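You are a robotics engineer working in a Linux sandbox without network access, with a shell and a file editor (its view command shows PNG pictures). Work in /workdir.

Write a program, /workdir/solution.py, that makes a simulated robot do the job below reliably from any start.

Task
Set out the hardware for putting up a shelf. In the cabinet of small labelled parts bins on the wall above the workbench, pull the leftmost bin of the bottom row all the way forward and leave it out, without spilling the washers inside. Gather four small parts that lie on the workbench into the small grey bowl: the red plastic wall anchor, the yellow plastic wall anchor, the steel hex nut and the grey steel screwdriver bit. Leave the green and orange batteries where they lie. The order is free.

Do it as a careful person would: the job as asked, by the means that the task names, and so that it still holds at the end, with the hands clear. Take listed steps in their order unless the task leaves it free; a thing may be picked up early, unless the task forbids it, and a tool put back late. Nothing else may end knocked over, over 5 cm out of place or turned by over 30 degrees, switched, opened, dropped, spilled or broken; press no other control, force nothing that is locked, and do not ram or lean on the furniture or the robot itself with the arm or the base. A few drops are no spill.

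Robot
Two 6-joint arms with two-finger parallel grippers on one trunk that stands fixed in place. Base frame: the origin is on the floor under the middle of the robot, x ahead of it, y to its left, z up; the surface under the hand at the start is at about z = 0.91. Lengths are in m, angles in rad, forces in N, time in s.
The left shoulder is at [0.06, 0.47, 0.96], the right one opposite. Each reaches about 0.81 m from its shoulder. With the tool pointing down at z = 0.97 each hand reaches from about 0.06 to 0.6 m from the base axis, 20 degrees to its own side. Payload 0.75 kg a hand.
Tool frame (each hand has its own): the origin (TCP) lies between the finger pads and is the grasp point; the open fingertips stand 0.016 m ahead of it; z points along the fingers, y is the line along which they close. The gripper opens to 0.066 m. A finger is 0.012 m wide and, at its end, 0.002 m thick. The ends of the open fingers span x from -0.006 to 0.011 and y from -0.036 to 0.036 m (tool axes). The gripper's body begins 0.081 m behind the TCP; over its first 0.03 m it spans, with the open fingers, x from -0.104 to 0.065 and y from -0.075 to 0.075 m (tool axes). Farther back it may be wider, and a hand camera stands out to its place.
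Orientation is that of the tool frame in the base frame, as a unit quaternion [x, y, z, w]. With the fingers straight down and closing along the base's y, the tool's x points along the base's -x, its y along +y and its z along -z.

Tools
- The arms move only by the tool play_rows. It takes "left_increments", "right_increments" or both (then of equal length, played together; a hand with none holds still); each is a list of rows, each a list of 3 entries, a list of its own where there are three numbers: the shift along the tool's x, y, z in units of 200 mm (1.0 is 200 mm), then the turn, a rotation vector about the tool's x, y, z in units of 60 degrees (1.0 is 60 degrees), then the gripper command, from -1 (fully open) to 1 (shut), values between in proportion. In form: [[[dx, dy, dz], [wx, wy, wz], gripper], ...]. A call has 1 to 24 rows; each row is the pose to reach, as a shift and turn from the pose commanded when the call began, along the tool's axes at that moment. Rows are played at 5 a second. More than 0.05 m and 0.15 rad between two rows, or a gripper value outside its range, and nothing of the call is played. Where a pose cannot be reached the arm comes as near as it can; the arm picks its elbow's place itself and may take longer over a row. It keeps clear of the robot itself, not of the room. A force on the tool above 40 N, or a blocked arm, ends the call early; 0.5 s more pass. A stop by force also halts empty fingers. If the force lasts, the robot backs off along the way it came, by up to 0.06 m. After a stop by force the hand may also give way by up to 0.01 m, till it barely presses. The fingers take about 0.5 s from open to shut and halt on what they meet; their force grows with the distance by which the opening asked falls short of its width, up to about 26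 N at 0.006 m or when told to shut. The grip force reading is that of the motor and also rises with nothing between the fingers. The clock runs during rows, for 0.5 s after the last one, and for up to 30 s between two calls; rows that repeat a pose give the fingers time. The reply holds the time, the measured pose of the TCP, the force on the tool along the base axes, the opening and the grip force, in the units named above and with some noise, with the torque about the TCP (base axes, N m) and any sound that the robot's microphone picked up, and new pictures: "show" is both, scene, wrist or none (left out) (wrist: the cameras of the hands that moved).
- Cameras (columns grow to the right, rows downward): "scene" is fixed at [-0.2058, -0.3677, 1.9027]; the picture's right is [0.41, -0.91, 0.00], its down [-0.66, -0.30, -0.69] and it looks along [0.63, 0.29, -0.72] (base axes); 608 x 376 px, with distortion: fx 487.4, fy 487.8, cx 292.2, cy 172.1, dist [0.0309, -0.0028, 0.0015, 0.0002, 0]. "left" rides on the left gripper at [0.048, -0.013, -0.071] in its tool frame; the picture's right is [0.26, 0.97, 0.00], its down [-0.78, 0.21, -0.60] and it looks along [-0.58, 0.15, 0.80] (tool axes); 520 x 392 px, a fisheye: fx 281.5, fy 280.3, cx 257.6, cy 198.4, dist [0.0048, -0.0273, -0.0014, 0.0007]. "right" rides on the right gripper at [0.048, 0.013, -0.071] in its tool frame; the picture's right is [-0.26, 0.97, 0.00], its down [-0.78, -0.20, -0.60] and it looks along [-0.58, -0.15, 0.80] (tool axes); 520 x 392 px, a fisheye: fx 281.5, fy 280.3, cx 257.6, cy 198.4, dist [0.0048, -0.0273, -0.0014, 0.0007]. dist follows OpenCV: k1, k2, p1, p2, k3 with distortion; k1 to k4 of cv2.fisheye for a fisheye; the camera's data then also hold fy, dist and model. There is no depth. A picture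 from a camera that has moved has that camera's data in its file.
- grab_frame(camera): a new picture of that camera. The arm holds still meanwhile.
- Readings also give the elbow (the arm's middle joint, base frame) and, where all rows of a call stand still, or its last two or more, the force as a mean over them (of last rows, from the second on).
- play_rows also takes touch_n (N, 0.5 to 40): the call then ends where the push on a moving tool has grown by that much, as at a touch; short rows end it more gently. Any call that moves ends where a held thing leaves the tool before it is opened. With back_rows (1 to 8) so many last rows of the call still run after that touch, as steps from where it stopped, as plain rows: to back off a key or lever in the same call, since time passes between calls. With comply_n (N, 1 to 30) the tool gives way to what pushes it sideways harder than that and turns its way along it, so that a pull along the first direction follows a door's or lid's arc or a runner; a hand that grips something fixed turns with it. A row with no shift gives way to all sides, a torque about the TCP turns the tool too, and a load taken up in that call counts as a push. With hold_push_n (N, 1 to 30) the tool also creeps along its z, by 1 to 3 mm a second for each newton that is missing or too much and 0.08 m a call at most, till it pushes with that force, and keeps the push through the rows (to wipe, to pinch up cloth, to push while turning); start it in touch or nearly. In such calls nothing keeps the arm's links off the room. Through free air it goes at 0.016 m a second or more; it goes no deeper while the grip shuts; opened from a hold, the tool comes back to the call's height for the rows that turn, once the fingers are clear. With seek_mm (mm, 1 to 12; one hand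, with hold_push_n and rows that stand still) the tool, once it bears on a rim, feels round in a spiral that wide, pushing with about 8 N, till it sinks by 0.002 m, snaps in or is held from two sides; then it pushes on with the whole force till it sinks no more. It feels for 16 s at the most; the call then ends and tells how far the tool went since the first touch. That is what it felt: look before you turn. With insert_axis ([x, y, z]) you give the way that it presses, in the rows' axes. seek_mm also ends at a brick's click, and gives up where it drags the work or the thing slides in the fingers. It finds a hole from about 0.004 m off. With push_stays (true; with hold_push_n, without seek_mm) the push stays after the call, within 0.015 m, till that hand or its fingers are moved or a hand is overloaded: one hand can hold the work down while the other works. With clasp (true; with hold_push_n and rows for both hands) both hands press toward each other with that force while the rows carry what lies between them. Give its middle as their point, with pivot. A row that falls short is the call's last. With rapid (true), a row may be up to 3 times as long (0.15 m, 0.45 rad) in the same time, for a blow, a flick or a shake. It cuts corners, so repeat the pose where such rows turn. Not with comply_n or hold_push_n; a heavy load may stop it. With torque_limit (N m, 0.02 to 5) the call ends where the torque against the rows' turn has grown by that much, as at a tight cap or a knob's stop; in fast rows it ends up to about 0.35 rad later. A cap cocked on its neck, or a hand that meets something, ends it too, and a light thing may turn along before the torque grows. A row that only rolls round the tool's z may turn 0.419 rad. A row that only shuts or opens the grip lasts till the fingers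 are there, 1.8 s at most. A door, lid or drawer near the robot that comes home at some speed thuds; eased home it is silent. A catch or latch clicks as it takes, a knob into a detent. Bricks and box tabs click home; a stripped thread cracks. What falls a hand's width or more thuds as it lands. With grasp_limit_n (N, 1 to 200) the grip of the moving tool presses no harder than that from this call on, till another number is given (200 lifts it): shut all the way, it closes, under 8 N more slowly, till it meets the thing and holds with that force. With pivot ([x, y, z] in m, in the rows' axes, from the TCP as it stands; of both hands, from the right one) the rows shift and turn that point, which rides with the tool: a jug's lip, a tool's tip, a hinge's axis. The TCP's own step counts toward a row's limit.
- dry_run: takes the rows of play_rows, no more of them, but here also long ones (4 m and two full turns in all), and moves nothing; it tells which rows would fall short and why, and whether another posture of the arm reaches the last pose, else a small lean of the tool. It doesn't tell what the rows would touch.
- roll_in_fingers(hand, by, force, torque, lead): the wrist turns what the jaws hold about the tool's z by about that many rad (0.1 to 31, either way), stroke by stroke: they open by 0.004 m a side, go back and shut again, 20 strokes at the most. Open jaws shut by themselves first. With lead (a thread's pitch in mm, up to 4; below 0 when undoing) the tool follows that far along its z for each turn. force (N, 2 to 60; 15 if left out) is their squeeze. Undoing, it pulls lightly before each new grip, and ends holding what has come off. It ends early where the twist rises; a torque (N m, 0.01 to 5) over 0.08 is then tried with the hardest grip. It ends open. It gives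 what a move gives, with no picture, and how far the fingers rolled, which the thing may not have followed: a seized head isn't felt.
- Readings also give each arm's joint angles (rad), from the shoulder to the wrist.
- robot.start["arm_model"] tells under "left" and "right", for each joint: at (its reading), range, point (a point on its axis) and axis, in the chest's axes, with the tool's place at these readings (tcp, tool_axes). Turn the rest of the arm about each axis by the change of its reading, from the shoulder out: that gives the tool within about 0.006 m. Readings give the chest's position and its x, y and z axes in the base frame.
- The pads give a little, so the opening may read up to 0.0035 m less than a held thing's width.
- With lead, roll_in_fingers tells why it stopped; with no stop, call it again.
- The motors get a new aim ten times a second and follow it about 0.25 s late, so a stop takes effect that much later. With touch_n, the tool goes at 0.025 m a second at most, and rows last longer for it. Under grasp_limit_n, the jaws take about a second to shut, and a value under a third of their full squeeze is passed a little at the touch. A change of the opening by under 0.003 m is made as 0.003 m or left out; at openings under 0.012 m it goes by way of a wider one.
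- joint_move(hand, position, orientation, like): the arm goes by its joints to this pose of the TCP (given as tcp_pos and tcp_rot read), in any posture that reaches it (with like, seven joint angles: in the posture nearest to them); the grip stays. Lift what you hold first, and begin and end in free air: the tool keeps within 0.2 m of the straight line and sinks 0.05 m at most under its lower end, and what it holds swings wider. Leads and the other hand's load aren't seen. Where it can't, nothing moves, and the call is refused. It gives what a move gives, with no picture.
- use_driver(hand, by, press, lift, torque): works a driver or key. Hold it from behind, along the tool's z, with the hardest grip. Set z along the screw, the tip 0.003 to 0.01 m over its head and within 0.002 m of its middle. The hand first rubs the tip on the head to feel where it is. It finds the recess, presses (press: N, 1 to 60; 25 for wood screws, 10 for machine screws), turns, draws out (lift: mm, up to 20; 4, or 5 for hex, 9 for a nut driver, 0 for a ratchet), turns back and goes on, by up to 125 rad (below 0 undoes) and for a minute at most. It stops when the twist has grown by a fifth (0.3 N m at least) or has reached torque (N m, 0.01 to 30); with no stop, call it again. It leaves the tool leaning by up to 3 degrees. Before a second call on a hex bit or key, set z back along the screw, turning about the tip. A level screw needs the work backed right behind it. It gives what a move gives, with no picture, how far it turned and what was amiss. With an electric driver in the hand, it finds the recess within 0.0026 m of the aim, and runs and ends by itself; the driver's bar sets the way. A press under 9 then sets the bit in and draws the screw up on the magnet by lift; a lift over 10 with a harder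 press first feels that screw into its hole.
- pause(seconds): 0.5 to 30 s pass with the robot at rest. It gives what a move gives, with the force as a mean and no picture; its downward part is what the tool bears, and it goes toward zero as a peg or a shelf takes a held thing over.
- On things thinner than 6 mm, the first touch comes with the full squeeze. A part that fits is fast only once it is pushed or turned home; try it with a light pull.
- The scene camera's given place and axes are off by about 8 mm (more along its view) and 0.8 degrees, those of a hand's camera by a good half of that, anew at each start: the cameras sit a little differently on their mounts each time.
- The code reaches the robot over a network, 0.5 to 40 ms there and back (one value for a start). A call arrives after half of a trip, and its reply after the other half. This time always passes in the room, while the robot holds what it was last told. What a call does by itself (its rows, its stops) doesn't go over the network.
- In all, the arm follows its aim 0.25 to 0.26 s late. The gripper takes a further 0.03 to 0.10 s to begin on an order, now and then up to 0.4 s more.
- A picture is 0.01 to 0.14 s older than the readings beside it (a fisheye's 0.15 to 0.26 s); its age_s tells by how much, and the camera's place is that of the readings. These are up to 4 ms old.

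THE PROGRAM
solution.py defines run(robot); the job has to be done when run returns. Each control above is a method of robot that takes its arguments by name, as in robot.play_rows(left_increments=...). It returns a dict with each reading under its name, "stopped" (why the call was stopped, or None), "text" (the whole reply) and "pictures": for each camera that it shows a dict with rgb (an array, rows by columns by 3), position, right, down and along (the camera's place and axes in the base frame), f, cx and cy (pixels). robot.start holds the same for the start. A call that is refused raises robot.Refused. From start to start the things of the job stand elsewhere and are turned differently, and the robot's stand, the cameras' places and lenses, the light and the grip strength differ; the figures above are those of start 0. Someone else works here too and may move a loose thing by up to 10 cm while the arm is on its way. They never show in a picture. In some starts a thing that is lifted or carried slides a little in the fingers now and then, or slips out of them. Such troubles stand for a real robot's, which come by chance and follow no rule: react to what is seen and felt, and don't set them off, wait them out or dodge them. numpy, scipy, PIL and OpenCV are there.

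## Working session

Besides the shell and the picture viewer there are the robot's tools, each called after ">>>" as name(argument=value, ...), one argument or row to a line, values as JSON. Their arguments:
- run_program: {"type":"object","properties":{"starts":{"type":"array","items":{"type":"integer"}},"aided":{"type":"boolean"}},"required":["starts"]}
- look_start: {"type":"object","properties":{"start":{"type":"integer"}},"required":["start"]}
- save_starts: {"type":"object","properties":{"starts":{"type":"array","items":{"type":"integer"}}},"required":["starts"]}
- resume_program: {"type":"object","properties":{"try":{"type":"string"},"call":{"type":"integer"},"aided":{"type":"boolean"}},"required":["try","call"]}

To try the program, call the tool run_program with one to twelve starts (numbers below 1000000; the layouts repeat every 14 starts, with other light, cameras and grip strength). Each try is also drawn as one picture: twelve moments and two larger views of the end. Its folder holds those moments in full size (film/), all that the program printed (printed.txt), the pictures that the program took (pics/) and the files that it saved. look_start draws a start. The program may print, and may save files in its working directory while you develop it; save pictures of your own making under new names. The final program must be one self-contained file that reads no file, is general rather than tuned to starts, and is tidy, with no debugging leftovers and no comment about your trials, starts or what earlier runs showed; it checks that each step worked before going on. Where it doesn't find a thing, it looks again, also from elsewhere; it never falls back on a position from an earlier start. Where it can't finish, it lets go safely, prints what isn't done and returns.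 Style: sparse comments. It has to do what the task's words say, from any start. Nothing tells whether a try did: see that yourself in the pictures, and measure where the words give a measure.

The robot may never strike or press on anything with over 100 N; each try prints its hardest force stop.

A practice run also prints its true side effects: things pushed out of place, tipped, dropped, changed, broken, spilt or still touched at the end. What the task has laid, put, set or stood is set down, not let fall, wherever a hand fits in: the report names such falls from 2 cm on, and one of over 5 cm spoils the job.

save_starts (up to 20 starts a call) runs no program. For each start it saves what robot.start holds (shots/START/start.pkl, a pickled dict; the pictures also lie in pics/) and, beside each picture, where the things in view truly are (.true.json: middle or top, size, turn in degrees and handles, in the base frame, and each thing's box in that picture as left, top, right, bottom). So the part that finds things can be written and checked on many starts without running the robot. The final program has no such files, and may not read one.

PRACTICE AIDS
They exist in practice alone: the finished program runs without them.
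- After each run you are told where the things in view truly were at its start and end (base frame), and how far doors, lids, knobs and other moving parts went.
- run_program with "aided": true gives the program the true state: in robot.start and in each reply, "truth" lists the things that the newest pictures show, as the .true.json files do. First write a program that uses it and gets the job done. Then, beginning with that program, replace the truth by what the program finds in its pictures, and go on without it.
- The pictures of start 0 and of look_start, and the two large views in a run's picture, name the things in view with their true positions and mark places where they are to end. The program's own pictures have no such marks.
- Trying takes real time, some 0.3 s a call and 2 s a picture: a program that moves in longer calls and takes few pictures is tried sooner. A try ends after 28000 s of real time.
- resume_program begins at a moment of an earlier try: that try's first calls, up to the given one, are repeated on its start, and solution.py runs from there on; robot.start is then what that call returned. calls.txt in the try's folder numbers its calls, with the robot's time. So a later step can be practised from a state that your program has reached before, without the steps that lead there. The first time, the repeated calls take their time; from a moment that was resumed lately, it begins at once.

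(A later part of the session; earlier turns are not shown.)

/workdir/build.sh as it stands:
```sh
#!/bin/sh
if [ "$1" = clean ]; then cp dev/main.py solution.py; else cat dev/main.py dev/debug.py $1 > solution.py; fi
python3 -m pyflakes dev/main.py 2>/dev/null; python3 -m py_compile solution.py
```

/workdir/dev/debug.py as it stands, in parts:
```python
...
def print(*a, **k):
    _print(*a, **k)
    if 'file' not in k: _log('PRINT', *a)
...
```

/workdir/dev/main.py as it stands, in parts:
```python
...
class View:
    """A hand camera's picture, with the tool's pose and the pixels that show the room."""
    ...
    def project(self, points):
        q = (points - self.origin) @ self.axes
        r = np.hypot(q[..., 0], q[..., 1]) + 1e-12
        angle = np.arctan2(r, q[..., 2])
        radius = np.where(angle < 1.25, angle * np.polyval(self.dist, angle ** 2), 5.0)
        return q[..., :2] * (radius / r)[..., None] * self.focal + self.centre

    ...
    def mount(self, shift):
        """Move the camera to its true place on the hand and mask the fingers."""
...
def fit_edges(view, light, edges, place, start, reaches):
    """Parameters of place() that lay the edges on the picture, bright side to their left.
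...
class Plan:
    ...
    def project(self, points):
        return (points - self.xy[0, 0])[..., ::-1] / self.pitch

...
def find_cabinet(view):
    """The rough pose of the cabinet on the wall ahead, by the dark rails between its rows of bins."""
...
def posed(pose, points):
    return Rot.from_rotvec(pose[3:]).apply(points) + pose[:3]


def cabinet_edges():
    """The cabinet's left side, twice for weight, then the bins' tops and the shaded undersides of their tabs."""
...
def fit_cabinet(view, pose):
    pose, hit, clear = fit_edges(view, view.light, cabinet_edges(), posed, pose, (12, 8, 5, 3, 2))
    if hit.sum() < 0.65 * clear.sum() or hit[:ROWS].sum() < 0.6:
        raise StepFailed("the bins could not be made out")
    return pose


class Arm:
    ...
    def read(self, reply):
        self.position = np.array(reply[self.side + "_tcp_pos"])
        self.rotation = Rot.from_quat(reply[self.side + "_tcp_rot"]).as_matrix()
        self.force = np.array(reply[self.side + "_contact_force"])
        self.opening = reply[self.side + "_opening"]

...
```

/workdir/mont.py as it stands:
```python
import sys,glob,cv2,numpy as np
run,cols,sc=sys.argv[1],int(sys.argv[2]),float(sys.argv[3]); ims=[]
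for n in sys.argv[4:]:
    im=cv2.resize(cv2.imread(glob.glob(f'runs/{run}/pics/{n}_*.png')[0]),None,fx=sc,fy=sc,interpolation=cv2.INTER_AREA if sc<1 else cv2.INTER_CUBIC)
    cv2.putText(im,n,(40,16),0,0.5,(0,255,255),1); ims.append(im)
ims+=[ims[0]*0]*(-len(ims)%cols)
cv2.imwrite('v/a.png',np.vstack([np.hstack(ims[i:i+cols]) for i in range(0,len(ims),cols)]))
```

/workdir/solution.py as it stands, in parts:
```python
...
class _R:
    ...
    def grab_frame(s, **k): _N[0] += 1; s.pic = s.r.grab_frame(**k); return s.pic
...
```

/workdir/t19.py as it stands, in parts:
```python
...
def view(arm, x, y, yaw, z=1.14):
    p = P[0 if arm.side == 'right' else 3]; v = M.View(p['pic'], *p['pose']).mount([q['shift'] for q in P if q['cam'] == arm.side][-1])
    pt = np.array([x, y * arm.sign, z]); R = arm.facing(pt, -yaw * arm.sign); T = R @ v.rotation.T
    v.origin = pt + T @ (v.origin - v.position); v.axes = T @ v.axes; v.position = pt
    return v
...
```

View /workdir/v/a.png

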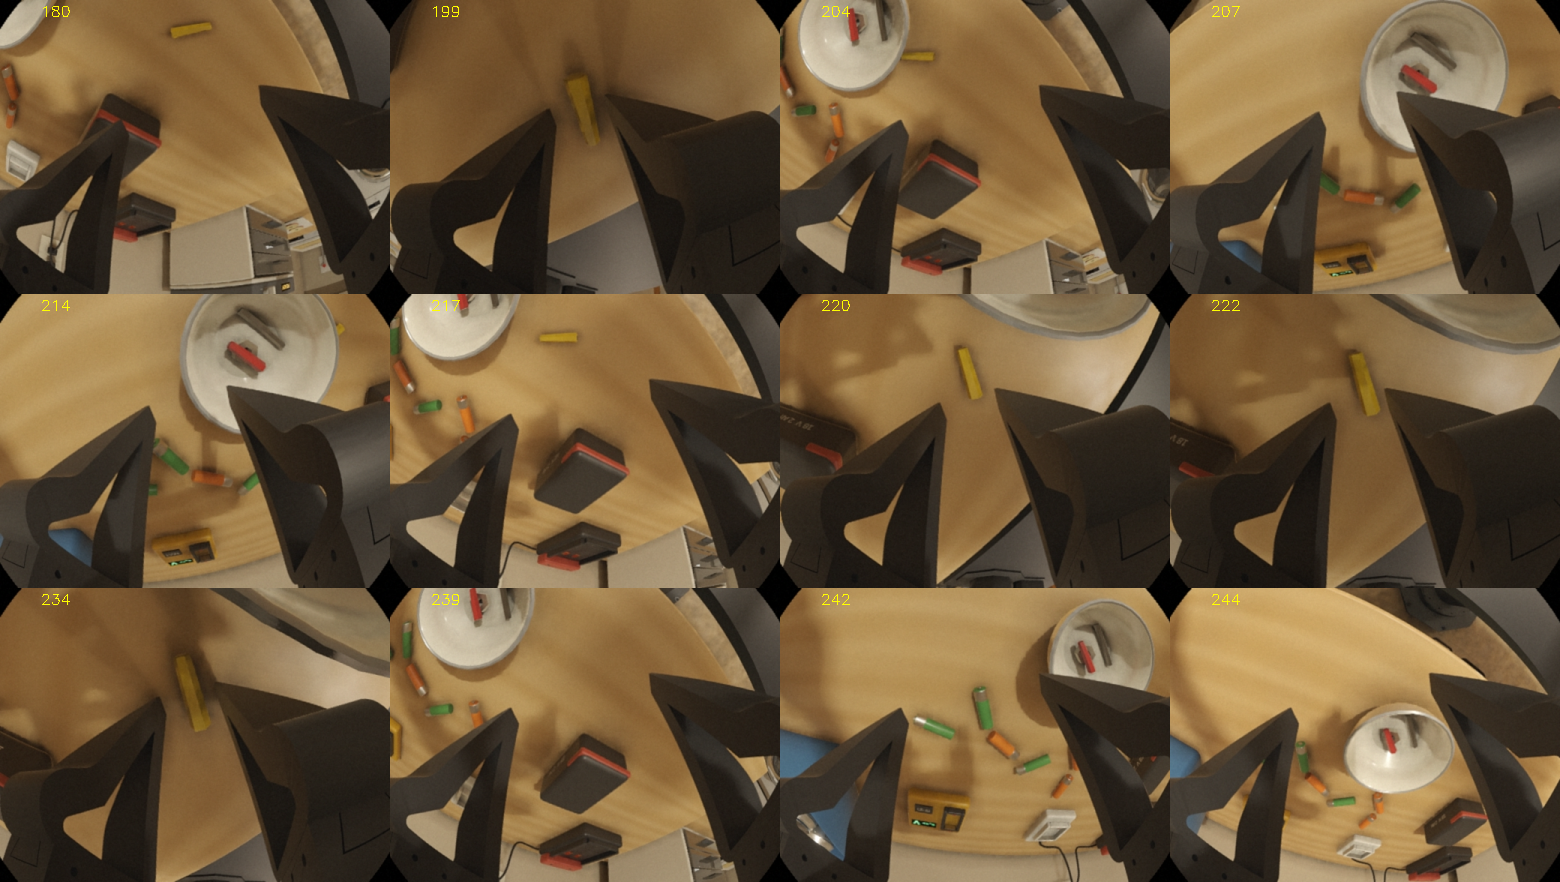

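```bash
cd /workdir; python3 mont.py 020_start2007 3 1.0 206 208 213 216 221 223 229 231 233; sed -n 200,240p runs/020_start2007/calls.txt | cut -c1-200; cat runs/020_start2007/pics/208_right.json
```

```text
200 265.6 s play_rows
201 265.9 s grab_frame
202 267.7 s play_rows
203 268.0 s grab_frame
204 269.6 s play_rows
205 270.7 s play_rows
206 271.6 s play_rows
207 272.5 s play_rows
208 273.8 s play_rows
209 274.9 s play_rows
210 275.8 s play_rows
211 277.1 s play_rows
212 278.5 s play_rows
213 279.8 s play_rows
214 281.1 s play_rows
215 282.4 s play_rows
216 283.7 s play_rows
217 284.4 s play_rows
218 285.1 s play_rows
219 285.9 s play_rows
220 286.6 s play_rows
221 287.3 s play_rows
222 288.0 s play_rows
223 288.7 s play_rows
224 289.4 s play_rows
225 290.2 s play_rows
226 291.0 s play_rows
227 291.7 s play_rows
228 293.8 s play_rows
229 295.1 s play_rows
230 297.1 s play_rows
231 300.6 s play_rows
{"position": [0.6024, -0.4459, 1.1042], "right": [0.0693, 0.9671, 0.2447], "down": [-0.3737, -0.2022, 0.9052], "along": [0.925, -0.1542, 0.3475], "f": 281.5, "cx": 257.6, "cy": 198.4, "fy": 280.3, "dist": [0.0048, -0.0273, -0.0014, 0.0007], "model": "fisheye", "age_s": 0.165}
```

View /workdir/v/a.png

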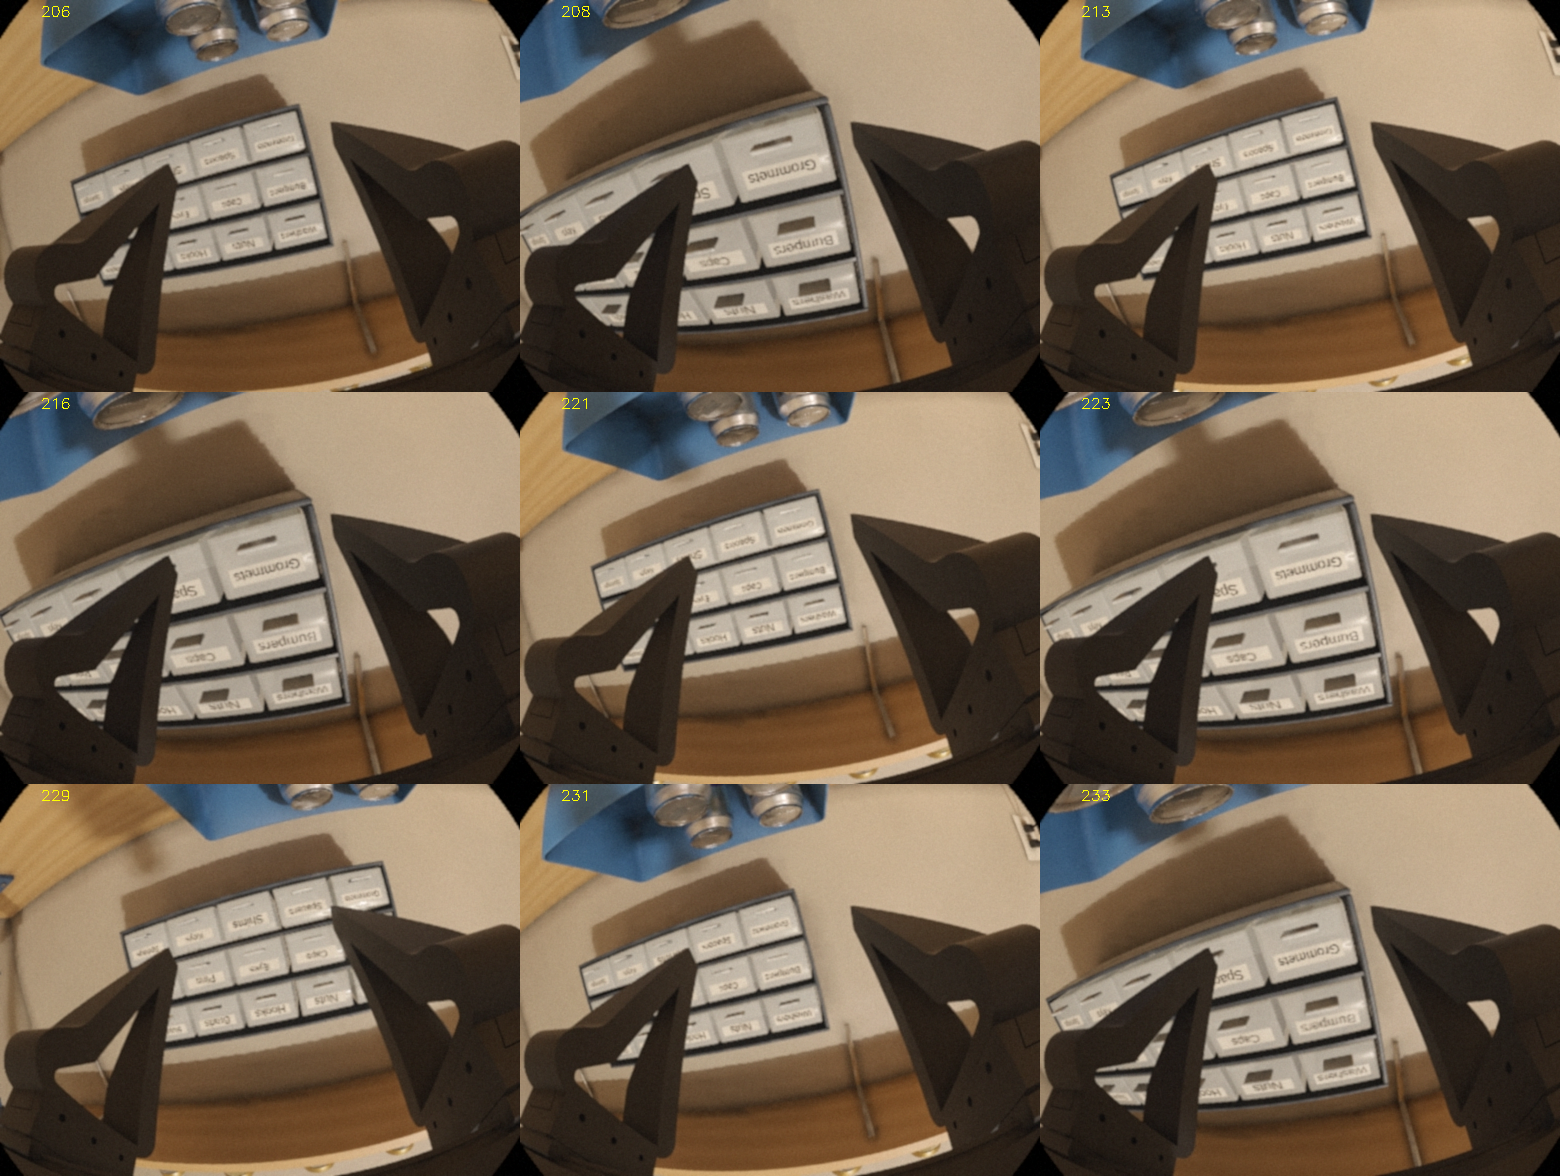

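```bash
cd /workdir; cat dev/debug.py; cat showlog.py; cat runs/021_start2007/log.txt | tail -60 | cut -c1-200; ls runs/*/log.pkl | wc -l
```

```text
import pickle as _pk, sys as _sys, time as _tm, traceback as _tb
np.set_printoptions(precision=4, suppress=True, linewidth=200)
_F = open('log.txt', 'w'); _P = []; _N = [0]
def _log(*a): print(*a, file=_F, flush=True)
def _who():
    f = _sys._getframe(2); n = []
    while f and len(n) < 3:
        if f.f_code.co_name not in ('go', 'move', '_w', '<listcomp>', 'look', 'nudge'): n.append(f.f_code.co_name)
        f = f.f_back
    return '<'.join(n[:2])
_move, _picture, _run = Arm.play, Arm.picture, run
class _R:
    def __init__(s, r): s.r = r; s.start = r.start; s.Refused = r.Refused; s.last = r.start
    def play_rows(s, **k): _N[0] += 1; s.last = s.r.play_rows(**k); return s.last
    def grab_frame(s, **k): _N[0] += 1; s.pic = s.r.grab_frame(**k); return s.pic
def _m(s, *a, **k):
    ok = _move(s, *a, **k); L = s.robot.last
    _log(_N[0], s.side[0], _who(), 't%.0f' % L['time_s'], (s.position * 1000).round(1), 'e', ((s.position - getattr(s, '_t', s.position)) * 1000).round(1), 'L', np.sign(s.lead).astype(int), 'lean %.0f d%.0f' % (np.degrees(np.arccos(min(1, -s.rotation[2, 2]))), 1000 * np.linalg.norm(s.wrist(s.position, s.rotation))), 'F', np.round(s.forearm() @ s.force).astype(int), s.opening,
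         '' if ok else 'STOP ' + str(L['stopped'])[:150], *['SHORT ' + l[:150] for l in L['text'].split('\n') if 'reach' in l], *[l[:100] for l in L['text'].split('\n') if 'sound' in l or 'microph' in l])
    return ok
def _p(s):
    v = _picture(s)
    _P.append(dict(tag=_who(), cam=s.side, pic=s.robot.pic['pictures'][s.side], truth=s.robot.pic.get('truth'), pose=(s.position, s.rotation, s.opening), shift=s.camera_shift))
    _log(_N[0], 'PIC', len(_P) - 1, _who(), list(s.robot.pic) if len(_P) == 1 else ''); return v
_mv = Arm.move
def _w(s, t, *a, **k):
    s._t = t; return _mv(s, t, *a, **k)
Arm.play, Arm.picture, Arm.move = _m, _p, _w
def _spy(name, show):
    f = globals()[name]
    def _w(*a, **k):
        r = f(*a, **k); t = show(r, *a)
        if t: _log('   ', name, t)
        return r
    globals()[name] = _w
_spy('find_parts', lambda r, p, n, *l: r and n + ' ' + '; '.join('%.2f %s %.0f' % (s.score, (s.xy * 1000).round(1), np.degrees(s.yaw)) for s in r))
_spy('find_bowl', lambda r, *a: r and '; '.join('%.2f %s' % (s.score, (s.xy * 1000).round(1)) for s in r))
_spy('camera_shift', lambda r, *a: str((r * 1000).round(1)))
_spy('find_cabinet', lambda r, *a: str(r))
_spy('fit_edges', lambda r, *a: '%s hit %.1f of %.1f' % (r[0], r[1].sum(), r[2].sum()))
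_print = print
def print(*a, **k):
    _print(*a, **k)
    if 'file' not in k: _log('PRINT', *a)
def run(robot):
    try:
        _run(_R(robot))
    finally:
        _pk.dump(_P, open('log.pkl', 'wb'))
import pickle,sys,cv2,numpy as np,glob
run=glob.glob(f'runs/{sys.argv[1]}*')[0]
L=pickle.load(open(run+'/log.pkl','rb'))
if len(sys.argv)==2:
    print([(i,l['tag']) for i,l in enumerate(L)]); sys.exit()
cols,sc=int(sys.argv[2]),float(sys.argv[3])
ims=[]
for i in map(int,sys.argv[4:]):
    im=cv2.resize(L[i]['pic']['rgb'][:,:,::-1].copy(),None,fx=sc,fy=sc,interpolation=cv2.INTER_CUBIC if sc>1 else cv2.INTER_AREA)
    cv2.putText(im,f"{i} {L[i]['tag']}",(40,16),0,0.5,(0,255,255),1); ims.append(im)
H=max(i.shape[0] for i in ims);W=max(i.shape[1] for i in ims)
M=np.zeros((H*((len(ims)+cols-1)//cols),W*cols,3),np.uint8)
for k,i in enumerate(ims): M[k//cols*H:k//cols*H+i.shape[0],k%cols*W:k%cols*W+i.shape[1]]=i
cv2.imwrite('v/a.png',M)
    fit_edges [ 0.5877 -0.4374  0.0679] hit 11.1 of 36.0
    find_bowl 0.27 [355.6 -62.6]
    fit_edges [ 0.3592 -0.0503  0.0538] hit 15.8 of 15.8
    fit_edges [ 0.6068 -0.5737  0.2208] hit 2.8 of 2.8
    fit_edges [0.6203 0.1314 0.1936] hit 2.6 of 2.6
    fit_edges [-0.0439 -0.3137  0.2503] hit 3.3 of 6.4
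    find_bowl 0.44 [359.2 -50.3]
    fit_edges [ 0.3665 -0.0455  0.0587] hit 33.0 of 35.2
    fit_edges [ 0.6228 -0.0226  0.0427] hit 9.7 of 28.5
    find_bowl 0.92 [366.5 -45.5]
    fit_edges [0.543  0.535  0.0568] hit 7.7 of 36.0
    fit_edges [0.7039 0.2439 0.0988] hit 2.5 of 7.9
    fit_edges [0.1805 0.5375 0.06  ] hit 0.0 of 36.0
    fit_edges [0.6529 0.6294 0.1903] hit 2.6 of 8.4
    fit_edges [ 0.3444 -0.0353  0.0583] hit 15.4 of 17.2
    fit_edges [0.3455 0.5641 0.1527] hit 3.9 of 8.9
    find_bowl 0.43 [344.4 -35.3]
    fit_edges [ 0.3605 -0.0405  0.0613] hit 25.2 of 26.4
    fit_edges [-0.0649 -0.1313  0.3093] hit 2.3 of 4.3
    fit_edges [ 0.64   -0.0061  0.0388] hit 11.5 of 22.7
    fit_edges [ 0.0735 -0.0248  0.1806] hit 2.7 of 8.3
    find_bowl 0.70 [360.5 -40.5]
208 r look_for_cabinet<try_from t316 [ 498.4 -471.  1186.8] e [-1.6 -1.  -3.2] L [ 1 -1 -1] lean 59 d425 F [0 1 7] 0.066 
209 PIC 64 look_for_cabinet<try_from 
    find_cabinet [ 0.7784 -0.4384  1.1073 -0.0436  0.      0.    ]
210 r take_tab<try_from t319 [ 658.2 -459.8 1125.9] e [ 4.2 -0.5 -3.4] L [ 1 -1  1] lean 74 d462 F [-16  -2  -5] 0.066 
211 PIC 65 take_tab<try_from 
    fit_edges [ 0.7762 -0.4313  1.1179 -0.0347  0.0279  0.0077] hit 28.9 of 29.1
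212 r take_tab<try_from t321 [ 716.3 -461.9 1142. ] e [-0.6  0.2 -0.3] L [-1 -1  1] lean 75 d518 F [-20  -1  -8] 0.066 
213 PIC 66 take_tab<try_from 
    fit_edges [ 0.7752 -0.4307  1.1188 -0.0302  0.0351  0.0097] hit 27.1 of 27.3
214 r take_tab<try_from t323 [ 734.9 -467.9 1140. ] e [ 0.3 -1.1 -1.8] L [-1 -1  1] lean 75 d534 F [-23   1  -9] 0.0501 
215 r take_tab<try_from t324 [ 744.7 -467.8 1141.4] e [ 0.1 -1.  -0.4] L [ 1 -1  1] lean 75 d544 F [-24  -1  -8] 0.0501 
216 r take_tab<try_from t325 [ 750.8 -466.3 1140.5] e [ 0.2  0.5 -1.3] L [ 1 -1  1] lean 75 d549 F [-25  -1  -8] 0.0501 
217 r take_tab<try_from t326 [ 755.  -466.3 1142.4] e [0.4 0.5 0.6] L [-1 -1  1] lean 75 d555 F [-26   1  -8] 0.0501 
218 r grip<take_tab t327 [ 755.3 -465.9 1142.3] e [0.7 0.9 0.5] L [-1 -1  1] lean 75 d555 F [-29   2  -2] 0.0274 
219 r draw<try_from t328 [ 753.9 -465.7 1142.2] e [ 0.1  0.2 -0.1] L [-1  1 -1] lean 74 d554 F [30  1  4] 0.0274 
220 r draw<try_from t329 [ 752.3 -465.6 1142.2] e [-0.1  0.1  0. ] L [-1  1 -1] lean 74 d552 F [30  0  4] 0.0274 
221 r draw<try_from t330 [ 750.9 -465.7 1142.2] e [ 0.1 -0.1  0. ] L [-1  1 -1] lean 74 d552 F [31  1  5] 0.0274 
222 r draw<try_from t331 [ 739.  -465.5 1142.1] e [ 0.1  0.2 -0.1] L [-1  1 -1] lean 74 d541 F [28  1  6] 0.0274 
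223 r draw<try_from t332 [ 726.1 -465.4 1142.2] e [-0.9  0.1  0.1] L [-1  1 -1] lean 74 d529 F [26 -1  6] 0.0274 
224 r draw<try_from t334 [ 714.6 -465.4 1142. ] e [ 0.5  0.  -0.2] L [-1  1 -1] lean 74 d518 F [25  2  7] 0.0273 
225 r draw<try_from t335 [ 703.  -465.4 1142. ] e [0.4 0.  0. ] L [-1  1 -1] lean 74 d508 F [23  0  6] 0.0273 
226 r draw<try_from t336 [ 690.5 -465.4 1141.9] e [-0.5  0.  -0.1] L [-1  1 -1] lean 74 d497 F [23  1  6] 0.0272 
227 r draw<try_from t338 [ 678.3 -465.3 1141.9] e [-0.2  0.1  0. ] L [-1  1 -1] lean 74 d486 F [21  0  7] 0.0272 
228 r draw<try_from t338 [ 676.7 -465.5 1141.9] e [-0.1 -0.2  0. ] L [-1  1 -1] lean 75 d485 F [21  2  7] 0.0272 
229 r draw<try_from t339 [ 674.9 -465.5 1141.8] e [-0.3  0.  -0.1] L [-1  1 -1] lean 75 d483 F [21  2  7] 0.0272 
230 r draw<try_from t340 [ 673.3 -465.4 1142. ] e [-0.1  0.1  0.2] L [-1  1 -1] lean 75 d482 F [21  1  7] 0.0272 
231 r draw<try_from t341 [ 671.7 -465.4 1141.8] e [-0.1  0.  -0.2] L [-1  1 -1] lean 74 d481 F [22 -1  6] 0.0272 
232 r draw<try_from t342 [ 670.8 -465.5 1141.8] e [ 0.6 -0.1  0. ] L [-1  1 -1] lean 74 d480 F [21  1  7] 0.0272 
233 r draw<try_from t342 [ 669.4 -465.2 1142. ] e [0.1 0.3 0.2] L [-1  1 -1] lean 74 d479 F [21  0  8] 0.0272 
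234 r draw<try_from t343 [ 667.2 -465.4 1141.8] e [-0.7 -0.2 -0.2] L [-1  1 -1] lean 74 d477 F [21 -1  6] 0.0272 
235 r draw<try_from t344 [ 666.3 -465.2 1141.9] e [0.6 0.2 0.1] L [-1  1 -1] lean 74 d476 F [20  0  8] 0.0272 
236 r draw<try_from t344 [ 664.1 -465.6 1142. ] e [-0.7 -0.4  0.1] L [-1  1 -1] lean 74 d474 F [21  0  6] 0.0272 
237 r draw<try_from t345 [ 663.8 -465.5 1142. ] e [1.2 0.1 0. ] L [-1  1 -1] lean 75 d473 F [27 -1  9] 0.0272 
238 r grip<let_go t347 [ 663.8 -465.5 1142.4] e [1.2 0.1 0.4] L [-1  1 -1] lean 75 d473 F [-2 -1 -1] 0.0502 
239 r let_go<try_from t348 [ 632.5 -467.6 1146.8] e [-1.3 -2.1  1.4] L [-1  1 -1] lean 75 d448 F [17  2  7] 0.0502 
240 r let_go<try_from t350 [ 499.7 -467.5 1192.6] e [-0.3  0.1  2.6] L [-1  1 -1] lean 61 d424 F [13  1  3] 0.066 
241 r park<run t354 [ 300.4 -470.4 1160.1] e [0.1 0.  1.8] L [-1 -1 -1] lean 1 d466 F [4 1 5] 0.066 
PRINT Not done: the screwdriver bit is not known to be in the bowl.
57
```

```bash
cd /workdir; cat > t34.py <<'EOF'
import sys,json,pickle,cv2,numpy as np
sys.path.insert(0,'dev')
from main import *
import main
np.set_printoptions(precision=4,suppress=True,linewidth=200)
L=pickle.load(open('runs/021_start2007/log.pkl','rb'))
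ref=L[64]; shift=ref['shift']; P,R,_=ref['pose']
ax=np.transpose([ref['pic'][k] for k in ('right','down','along')])
Rm=R.T@ax; tm=R.T@(np.array(ref['pic']['position'])-P)
def load(n):
    j=json.load(open(f'runs/020_start2007/pics/{n}_right.json')); j['rgb']=cv2.imread(f'runs/020_start2007/pics/{n}_right.png')[:,:,::-1].copy()
    ax=np.transpose([j[k] for k in ('right','down','along')]); R=Rot.from_matrix(ax@Rm.T).as_matrix(); P=np.array(j['position'])-R@tm
    return View(j,P,R,0.066).mount(shift)
def draw(v,pose,col,im=None):
    im=cv2.resize(np.uint8(v.rgb[:,:,::-1]),None,fx=1.5,fy=1.5) if im is None else im
    for e in cabinet_edges():
        uv=(v.project(posed(pose,np.array(e,float)))+.5)*1.5-.5
        cv2.line(im,tuple(np.int32(uv[0])),tuple(np.int32(uv[1])),col,1)
    return im
ims=[]
for a,b in ((206,208),(213,216),(221,223),(231,233)):
    va,vb=load(a),load(b)
    p=find_cabinet(va); print(a,p)
    q,hit,clear=fit_edges(vb,vb.light,cabinet_edges(),posed,p,(12,8,5,3,2)); print('  ',q,hit.sum(),clear.sum(),hit[:3])
    q2,hit,clear=fit_edges(va,va.light,cabinet_edges(),posed,p,(6,4,3,2)); print('  first',q2,hit.sum(),clear.sum(),hit[:3])
    ims.append(np.hstack([draw(va,p,(0,0,255)),draw(vb,q,(0,255,0),draw(vb,p,(0,0,255)))]))
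cv2.imwrite('v/a.png',np.vstack([ims[0],ims[3]]))
EOF
python3 t34.py
```

```text
206 [ 0.8005 -0.4382  1.1094 -0.0436  0.      0.    ]
   [ 0.7844 -0.4316  1.098  -0.0323  0.0036  0.0081] 15.916666666666666 28.75 [0.6667 0.75   0.8333]
  first [ 0.7847 -0.4361  1.1111 -0.0267 -0.0088 -0.0074] 22.5 38.75 [1. 1. 1.]
213 [ 0.777  -0.4392  1.1089 -0.0436  0.      0.    ]
   [ 0.7766 -0.4306  1.1179 -0.0305  0.0295  0.0095] 28.416666666666664 28.583333333333332 [1. 1. 1.]
  first [ 0.7872 -0.4361  1.1119 -0.0259 -0.0174 -0.0074] 20.416666666666664 38.666666666666664 [1. 1. 1.]
221 [ 0.7769 -0.4394  1.1082 -0.0436  0.      0.    ]
   [ 0.7763 -0.4305  1.1179 -0.0319  0.0309  0.0088] 28.416666666666664 28.583333333333332 [1. 1. 1.]
  first [ 0.7867 -0.4358  1.1118 -0.0255 -0.0151 -0.0104] 20.416666666666664 39.25 [1. 1. 1.]
231 [ 0.7795 -0.4392  1.1125 -0.0436  0.      0.    ]
   [ 0.7762 -0.4309  1.1171 -0.0311  0.0298  0.0083] 29.666666666666668 29.833333333333336 [1. 1. 1.]
  first [ 0.7899 -0.437   1.1148 -0.0324 -0.0449 -0.0037] 16.666666666666668 32.66666666666667 [1. 1. 1.]
```

View /workdir/v/a.png

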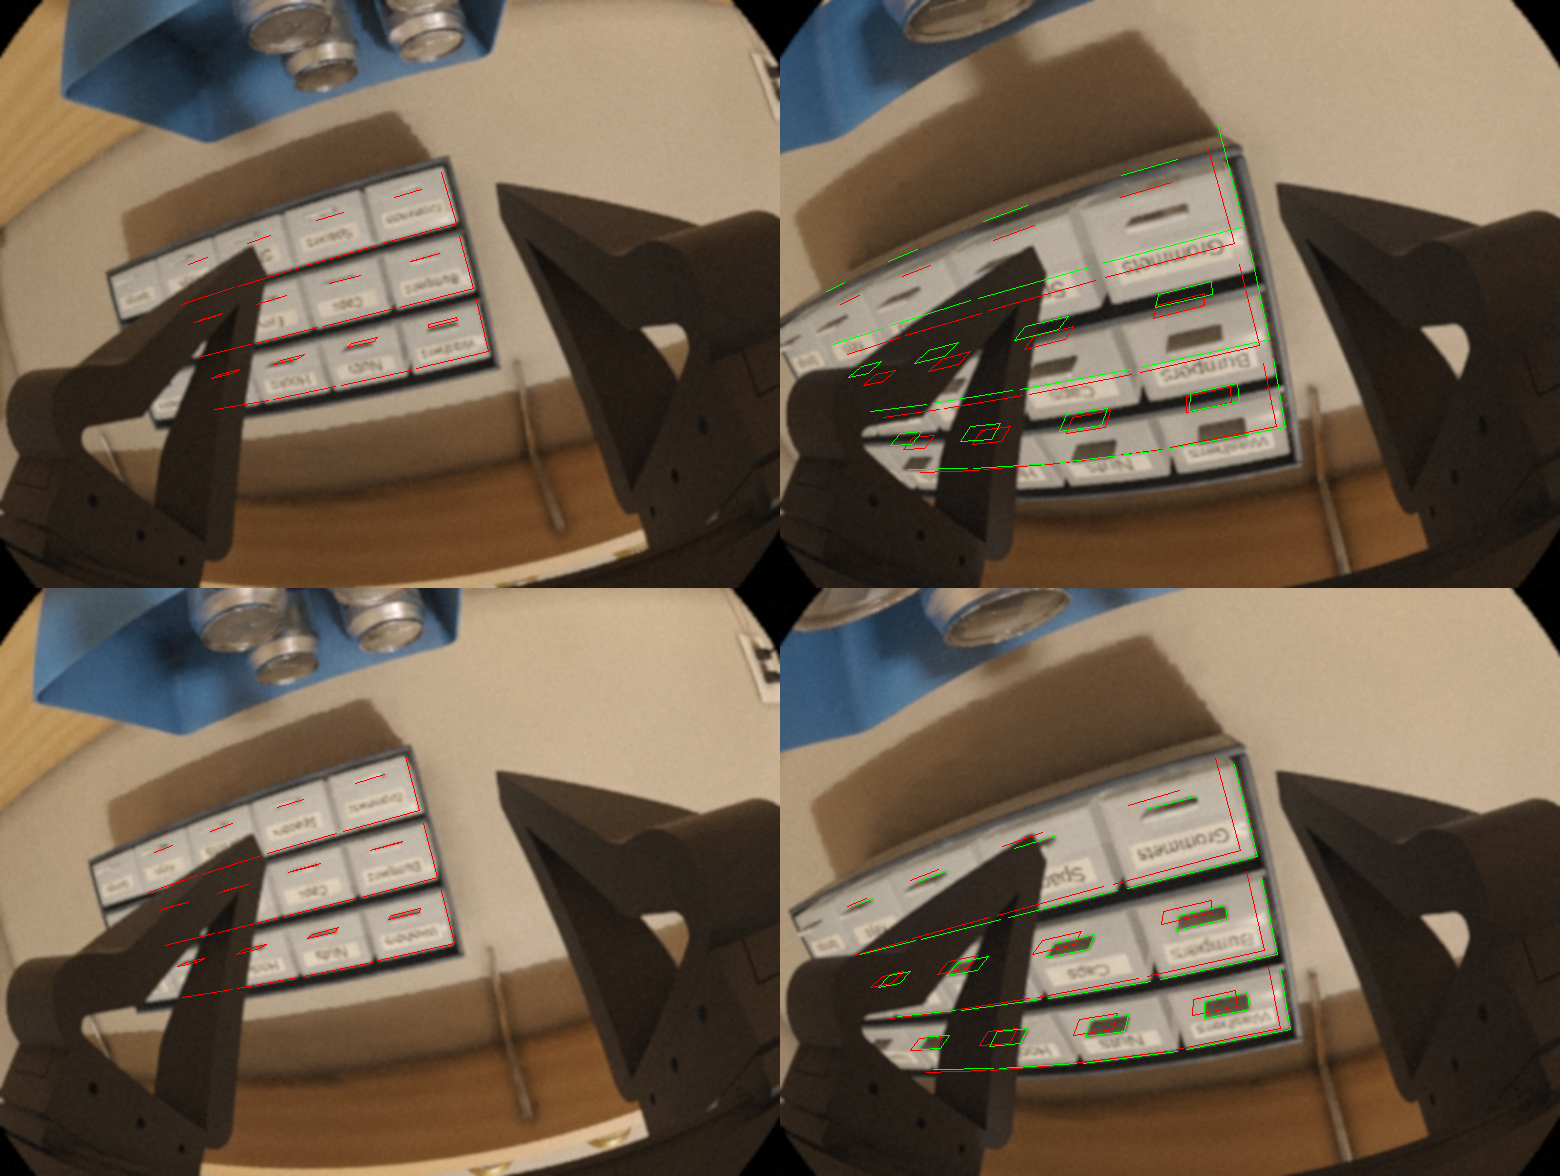

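```bash
cd /workdir; cat > t35.py <<'EOF'
import sys,json,pickle,cv2,glob,time,numpy as np
sys.path.insert(0,'dev')
from main import *
from multiprocessing import Pool
np.set_printoptions(precision=4,suppress=True,linewidth=200)
def V(l): return View(l['pic'],*l['pose']).mount(l['shift'])
def one(v,p): return fit_edges(v,v.light,cabinet_edges(),posed,p,(12,8,5,3,2))
SH=[(0,0),(-0.02,0),(0.02,0),(0,0.015),(0,-0.015)]
def multi(v,p):
    return max((one(v,p+[x,0,z,0,0,0]) for x,z in SH),key=lambda f:f[1].sum())
def job(f):
    L=pickle.load(open(f,'rb'))
    idx=[i for i,l in enumerate(L) if l['tag'].startswith('take_tab')]
    if len(idx)<2 or not L[idx[0]-1]['tag'].startswith('look_for_cab'): return None
    i=idx[0]; p=find_cabinet(V(L[i-1])); v=V(L[i]); t=time.process_time(); q,hit,clear=multi(v,p); t=time.process_time()-t
    q2,hit2,clear2=multi(V(L[i+1]),q)
    rng=np.random.default_rng(1); res=[]
    for k in range(12):
        pp=q+np.r_[rng.uniform(-1,1,3)*[0.03,0.012,0.018],rng.uniform(-1,1,3)*[0.03,0.04,0.04]]
        r=[]
        for fn in (one,multi):
            a,h,c=fn(v,pp); r+=[np.linalg.norm((a-q)[:3])<0.003,h.sum()/c.sum()]
        res.append(r)
    res=np.array(res)
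    print(f[5:22],(q-p)[:3],'%.2f %.2f t%.1f'%(hit.sum()/clear.sum(),hit2.sum()/clear2.sum(),t),res[:,0].mean().round(2),res[:,2].mean().round(2),'worst wrong %.2f %.2f'%(max([0,*res[res[:,0]==0,1]]),max([0,*res[res[:,2]==0,3]])),flush=True)
cv2.setNumThreads(1)
with Pool(4) as P: P.map(job,sorted(glob.glob('runs/*/log.pkl'))[12:],1)
EOF
nproc; OMP_NUM_THREADS=1 timeout 550 python3 t35.py
```

```text
2
011_start103/log. [-0.0046  0.0095  0.0077] 0.98 0.95 t0.4 0.42 1.0 worst wrong 0.45 0.00
010_start13/log.p [-0.0087  0.0001  0.0039] 0.99 1.00 t0.4 0.42 1.0 worst wrong 0.47 0.00
011_start100/log. [-0.0072 -0.0017  0.0012] 1.00 1.00 t0.3 0.33 1.0 worst wrong 0.48 0.00
011_start104/log. [-0.0085 -0.0007  0.0036] 1.00 1.00 t0.4 0.33 1.0 worst wrong 0.52 0.00
011_start107/log. [-0.005   0.0003 -0.0022] 0.99 1.00 t0.3 0.42 1.0 worst wrong 0.49 0.00
011_start111/log. [-0.0059  0.0017  0.0058] 1.00 1.00 t0.4 0.42 1.0 worst wrong 0.51 0.00
012_start113/log. [-0.0072 -0.0086 -0.004 ] 0.98 0.97 t0.5 0.33 0.92 worst wrong 0.54 0.54
011_start98/log.p [-0.0109 -0.0019 -0.0042] 0.97 1.00 t0.5 0.33 1.0 worst wrong 0.45 0.00
012_start115/log. [ 0.0007 -0.0002 -0.0054] 0.98 0.96 t0.5 0.42 1.0 worst wrong 0.53 0.00
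012_start119/log. [-0.0048 -0.0022  0.0033] 1.00 1.00 t0.4 0.33 1.0 worst wrong 0.48 0.00
012_start116/log. [-0.0073  0.0094 -0.0002] 0.99 1.00 t0.6 0.33 1.0 worst wrong 0.39 0.00
012_start120/log. [-0.0096 -0.0008  0.0021] 1.00 1.00 t0.5 0.33 1.0 worst wrong 0.50 0.00
012_start123/log. [ 0.0074  0.011  -0.0003] 0.96 0.96 t0.5 0.42 1.0 worst wrong 0.46 0.00
012_start124/log. [-0.0083 -0.0034  0.0009] 0.99 0.99 t0.4 0.42 1.0 worst wrong 0.49 0.00
012_start122/log. [-0.0154 -0.0103 -0.0108] 1.00 1.00 t0.6 0.33 0.92 worst wrong 0.55 0.43
013_start127/log. [-0.0102 -0.0084 -0.0032] 1.00 0.99 t0.4 0.33 0.92 worst wrong 0.45 0.43
013_start131/log. [-0.0048  0.0085  0.0044] 1.00 1.00 t0.5 0.42 1.0 worst wrong 0.50 0.00
014_start129/log. [-0.0164 -0.0029 -0.0095] 0.98 0.96 t0.4 0.42 1.0 worst wrong 0.46 0.00
014_start132/log. [-0.0085 -0.0021 -0.0002] 0.99 0.98 t0.5 0.42 0.92 worst wrong 0.48 0.48
013_start129/log. [-0.0149 -0.0009 -0.0078] 0.94 0.96 t0.5 0.42 0.92 worst wrong 0.44 0.42
014_start135/log. [-0.0095  0.0011  0.0005] 0.99 1.00 t0.4 0.33 1.0 worst wrong 0.42 0.00
015_start1001/log [-0.0036  0.0011  0.0025] 1.00 0.99 t0.4 0.42 1.0 worst wrong 0.51 0.00
014_start139/log. [ 0.0089 -0.      0.0066] 0.99 1.00 t0.4 0.75 1.0 worst wrong 0.46 0.00
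015_start1002/log [-0.0099  0.0029  0.0013] 1.00 0.99 t0.4 0.33 1.0 worst wrong 0.51 0.00
015_start1003/log [-0.0086 -0.0019 -0.0033] 0.99 1.00 t0.4 0.42 0.92 worst wrong 0.49 0.49
015_start1004/log [ 0.0054 -0.0082 -0.0067] 0.97 1.00 t0.5 0.42 1.0 worst wrong 0.48 0.00
015_start1005/log [ 0.0012  0.0073 -0.0058] 0.98 0.95 t0.5 0.33 0.92 worst wrong 0.48 0.48
015_start1006/log [-0.0086 -0.0001 -0.0036] 0.96 1.00 t0.4 0.42 1.0 worst wrong 0.51 0.00
015_start132/log. [-0.011  -0.0018  0.001 ] 0.97 0.99 t0.5 0.33 1.0 worst wrong 0.44 0.00
015_start139/log. [ 0.0076 -0.0002  0.0045] 0.99 1.00 t0.4 0.67 1.0 worst wrong 0.48 0.00
016_start1004/log [-0.0139 -0.0082 -0.0106] 0.98 0.98 t0.5 0.33 1.0 worst wrong 0.43 0.00
016_start1008/log [-0.0143 -0.0033 -0.0071] 0.95 0.97 t0.6 0.42 1.0 worst wrong 0.47 0.00
016_start1010/log [-0.0074 -0.0008 -0.0012] 1.00 0.98 t0.5 0.33 1.0 worst wrong 0.43 0.00
016_start1012/log [-0.0092  0.0109 -0.0009] 0.97 1.00 t0.5 0.42 1.0 worst wrong 0.51 0.00
017_start1004/log [ 0.0066 -0.008  -0.0049] 0.99 1.00 t0.5 0.42 1.0 worst wrong 0.48 0.00
017_start1008/log [-0.013  -0.0034 -0.0058] 0.96 0.97 t0.6 0.42 0.92 worst wrong 0.46 0.45
017_start1010/log [-0.0069 -0.0003  0.0006] 1.00 0.98 t0.5 0.42 1.0 worst wrong 0.42 0.00
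018_start1004/log [ 0.0045 -0.0083 -0.0043] 0.98 0.98 t0.6 0.42 1.0 worst wrong 0.48 0.00
018_start1007/log [-0.0063 -0.0013 -0.0004] 0.99 0.99 t0.3 0.42 1.0 worst wrong 0.52 0.00
018_start1009/log [-0.009  -0.0085  0.0014] 0.99 1.00 t0.5 0.33 1.0 worst wrong 0.47 0.00
019_start1009/log [-0.0109 -0.0082 -0.0019] 1.00 0.99 t0.5 0.33 1.0 worst wrong 0.52 0.00
019_start1013/log [-0.0074  0.0048  0.0045] 1.00 0.99 t0.5 0.42 1.0 worst wrong 0.53 0.00
019_start1011/log [-0.0182 -0.0016 -0.0086] 0.96 0.98 t0.5 0.33 0.92 worst wrong 0.47 0.39
021_start2001/log [-0.0099 -0.0027 -0.0004] 1.00 0.98 t0.4 0.33 1.0 worst wrong 0.41 0.00
021_start2007/log [-0.0022  0.0072  0.0106] 0.99 0.99 t0.3 0.5 1.0 worst wrong 0.52 0.00
```

```bash
cd /workdir; ls runs/021_start2007 runs/020_start2001; cat runs/020_start2001/printed.txt; grep -h STOP runs/*/log.txt | cut -c1-260 | grep -i "left the\|held" | head -30; grep -l "left the" runs/*/log.txt
```

```text
runs/020_start2001:
calls.txt
film
film.png
pics
printed.txt
solution.py

runs/021_start2007:
calls.txt
film
film.png
log.pkl
log.txt
pics
printed.txt
solution.py
yellow anchor: the move was cut short
yellow anchor: the move was cut short
Not done: the yellow anchor is not known to be in the bowl.
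237 r put_in_bowl<_f_put t327 [ 368.2 -119.  1018.5] e [-1.8 -0.4  3.5] L [ 0 -1  0] lean 0 d534 F [-5  0 -2] 0.0 STOP stopped in row 6 (right hand): the held thing left the tool; the commanded pose is now the measured one
58 r put_in_bowl<_f_put t78 [ 390.9 -109.4 1015.6] e [10.8 51.4  0.6] L [ 0 -1  0] lean 1 d550 F [12 -1  4] 0.0 STOP stopped in row 4 (right hand): the held thing left the tool; the commanded pose is now the measured one
102 r put_in_bowl<fetch t127 [ 374.3 -148.6 1015.1] e [-1.6  8.9  0.1] L [ 0 -1  0] lean 1 d514 F [-8  1 -5] 0.0 STOP stopped in row 10 (right hand): the held thing left the tool; the commanded pose is now the measured one
77 r put_in_bowl<fetch t99 [361.5 -32.  959.9] e [ 0.3 -1.3 -2.2] L [ 0 -1  0] lean 2 d560 F [7 0 3] 0.0 STOP stopped in row 7 (right hand): the held thing left the tool; the commanded pose is now the measured one
runs/014_start132/log.txt
runs/014_start139/log.txt
runs/015_start139/log.txt
runs/021_start2007/log.txt
```

```bash
cd /workdir; python3 - <<'EOF'
import re
s=open('dev/main.py').read()
old='''    pose, hit, clear = fit_edges(view, view.light, cabinet_edges(), posed, pose, (12, 8, 5, 3, 2))
'''
new='''    starts = [pose + [x, 0, z, 0, 0, 0] for x, z in ((0, 0), (-0.02, 0), (0.02, 0), (0, 0.015), (0, -0.015))]
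    fits = [fit_edges(view, view.light, cabinet_edges(), posed, start, (12, 8, 5, 3, 2)) for start in starts]
    pose, hit, clear = max(fits, key=lambda fit: fit[1].sum())
'''
assert old in s
open('dev/main.py','w').write(s.replace(old,new))
EOF
sed -n 222,250p runs/020_start2001/calls.txt; head -3 runs/020_start2001/calls.txt; ls runs/020_start2001/pics | grep png | tr '\n' ' '; ls runs/020_start2001/film; for n in 180 199 204 217 220 234 239; do python3 -c "
import json,glob;j=json.load(open(glob.glob('runs/020_start2001/pics/${n}_*.json')[0]));print($n,j['position'])"; done
```

```text
222 290.2 s grab_frame
223 293.9 s play_rows
224 294.2 s grab_frame
225 295.9 s play_rows
226 297.6 s play_rows
227 298.9 s play_rows
228 301.5 s play_rows
229 302.9 s play_rows
230 305.2 s play_rows
231 305.5 s grab_frame
232 306.7 s play_rows
233 309.7 s play_rows
234 311.2 s play_rows
235 311.5 s grab_frame
236 313.3 s play_rows
237 313.6 s grab_frame
238 315.1 s play_rows
239 315.4 s grab_frame
240 316.7 s play_rows
241 317.0 s grab_frame
242 320.8 s play_rows
243 322.6 s play_rows
244 322.8 s grab_frame
245 324.6 s play_rows
246 324.9 s grab_frame
247 326.5 s play_rows
248 326.8 s grab_frame
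249 328.1 s play_rows
250 328.4 s grab_frame
1 1.4 s play_rows
2 1.7 s grab_frame
3 3.6 s play_rows
000_left.png 000_right.png 000_scene.png 002_right.png 004_right.png 007_right.png 009_right.png 013_left.png 015_left.png 018_left.png 020_left.png 025_right.png 028_right.png 030_right.png 041_right.png 046_right.png 048_right.png 062_right.png 065_right.png 068_right.png 078_right.png 083_right.png 085_right.png 098_right.png 102_right.png 105_right.png 116_right.png 121_right.png 123_right.png 138_left.png 140_left.png 144_left.png 146_left.png 156_left.png 180_right.png 184_right.png 186_right.png 199_right.png 204_right.png 207_right.png 214_right.png 217_right.png 220_right.png 222_right.png 234_right.png 239_right.png 242_right.png 244_right.png 246_right.png 248_right.png 250_right.png 253_right.png 255_right.png 257_right.png 259_right.png 267_right.png 271_right.png 273_right.png 275_right.png 277_right.png 281_left.png 283_left.png 285_left.png 287_left.png 291_right.png 293_right.png 295_right.png 297_right.png 299_right.png 302_left.png 304_left.png 306_left.png 309_left.png 311_left.png 315_right.png 317_right.png 319_right.png 321_right.png 324_left.png 326_left.png 328_left.png 330_left.png 334_right.png 336_right.png 338_right.png 340_right.png 00_0s.png
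01_22s.png
02_52s.png
03_74s.png
04_97s.png
05_122s.png
06_145s.png
07_180s.png
08_225s.png
09_285s.png
10_366s.png
11_466s.png
180 [0.2919, -0.0458, 1.0954]
199 [0.364, -0.0368, 0.995]
204 [0.2902, -0.0901, 1.1238]
217 [0.3219, -0.1034, 1.1142]
220 [0.3867, -0.1341, 1.0468]
234 [0.387, -0.1339, 0.9962]
239 [0.3137, -0.1142, 1.1263]
```

```bash
cd /workdir; grep grab_frame runs/020_start2001/calls.txt | awk '{print $1}' > /tmp/a; ls runs/020_start2001/pics | grep png | grep -v ^000 > /tmp/b; paste /tmp/a /tmp/b | sed -n 33,48p; sed -n 212,222p runs/020_start2001/calls.txt
```

```text
155	184_right.png
157	186_right.png
169	199_right.png
174	204_right.png
176	207_right.png
183	214_right.png
185	217_right.png
188	220_right.png
190	222_right.png
201	234_right.png
206	239_right.png
208	242_right.png
210	244_right.png
212	246_right.png
214	248_right.png
216	250_right.png
212 275.5 s grab_frame
213 277.8 s play_rows
214 278.1 s grab_frame
215 281.4 s play_rows
216 281.7 s grab_frame
217 284.6 s play_rows
218 284.9 s grab_frame
219 287.2 s play_rows
220 287.5 s grab_frame
221 289.9 s play_rows
222 290.2 s grab_frame
```

View /workdir/runs/020_start2001/film/11_466s.png

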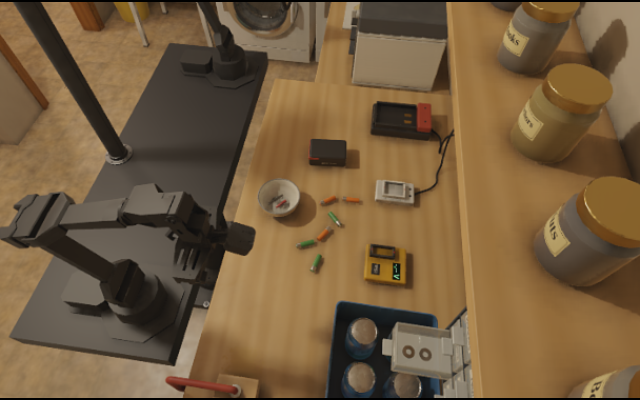

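```bash
cd /workdir; cp dev/main.py /tmp/m.py; cat dev/main.py > solution.py; cat >> solution.py <<'EOF'

def run(robot):
    print(robot.start.get("text"))
    r = robot.pause(seconds=2)
    print(r["text"][:900])
    for cam in ("scene", "right"):
        r = robot.grab_frame(camera=cam)
        print([(t.get("name"), t.get("middle")) for t in r.get("truth", []) if "anchor" in str(t)])
EOF
```

```text
(no output)
```

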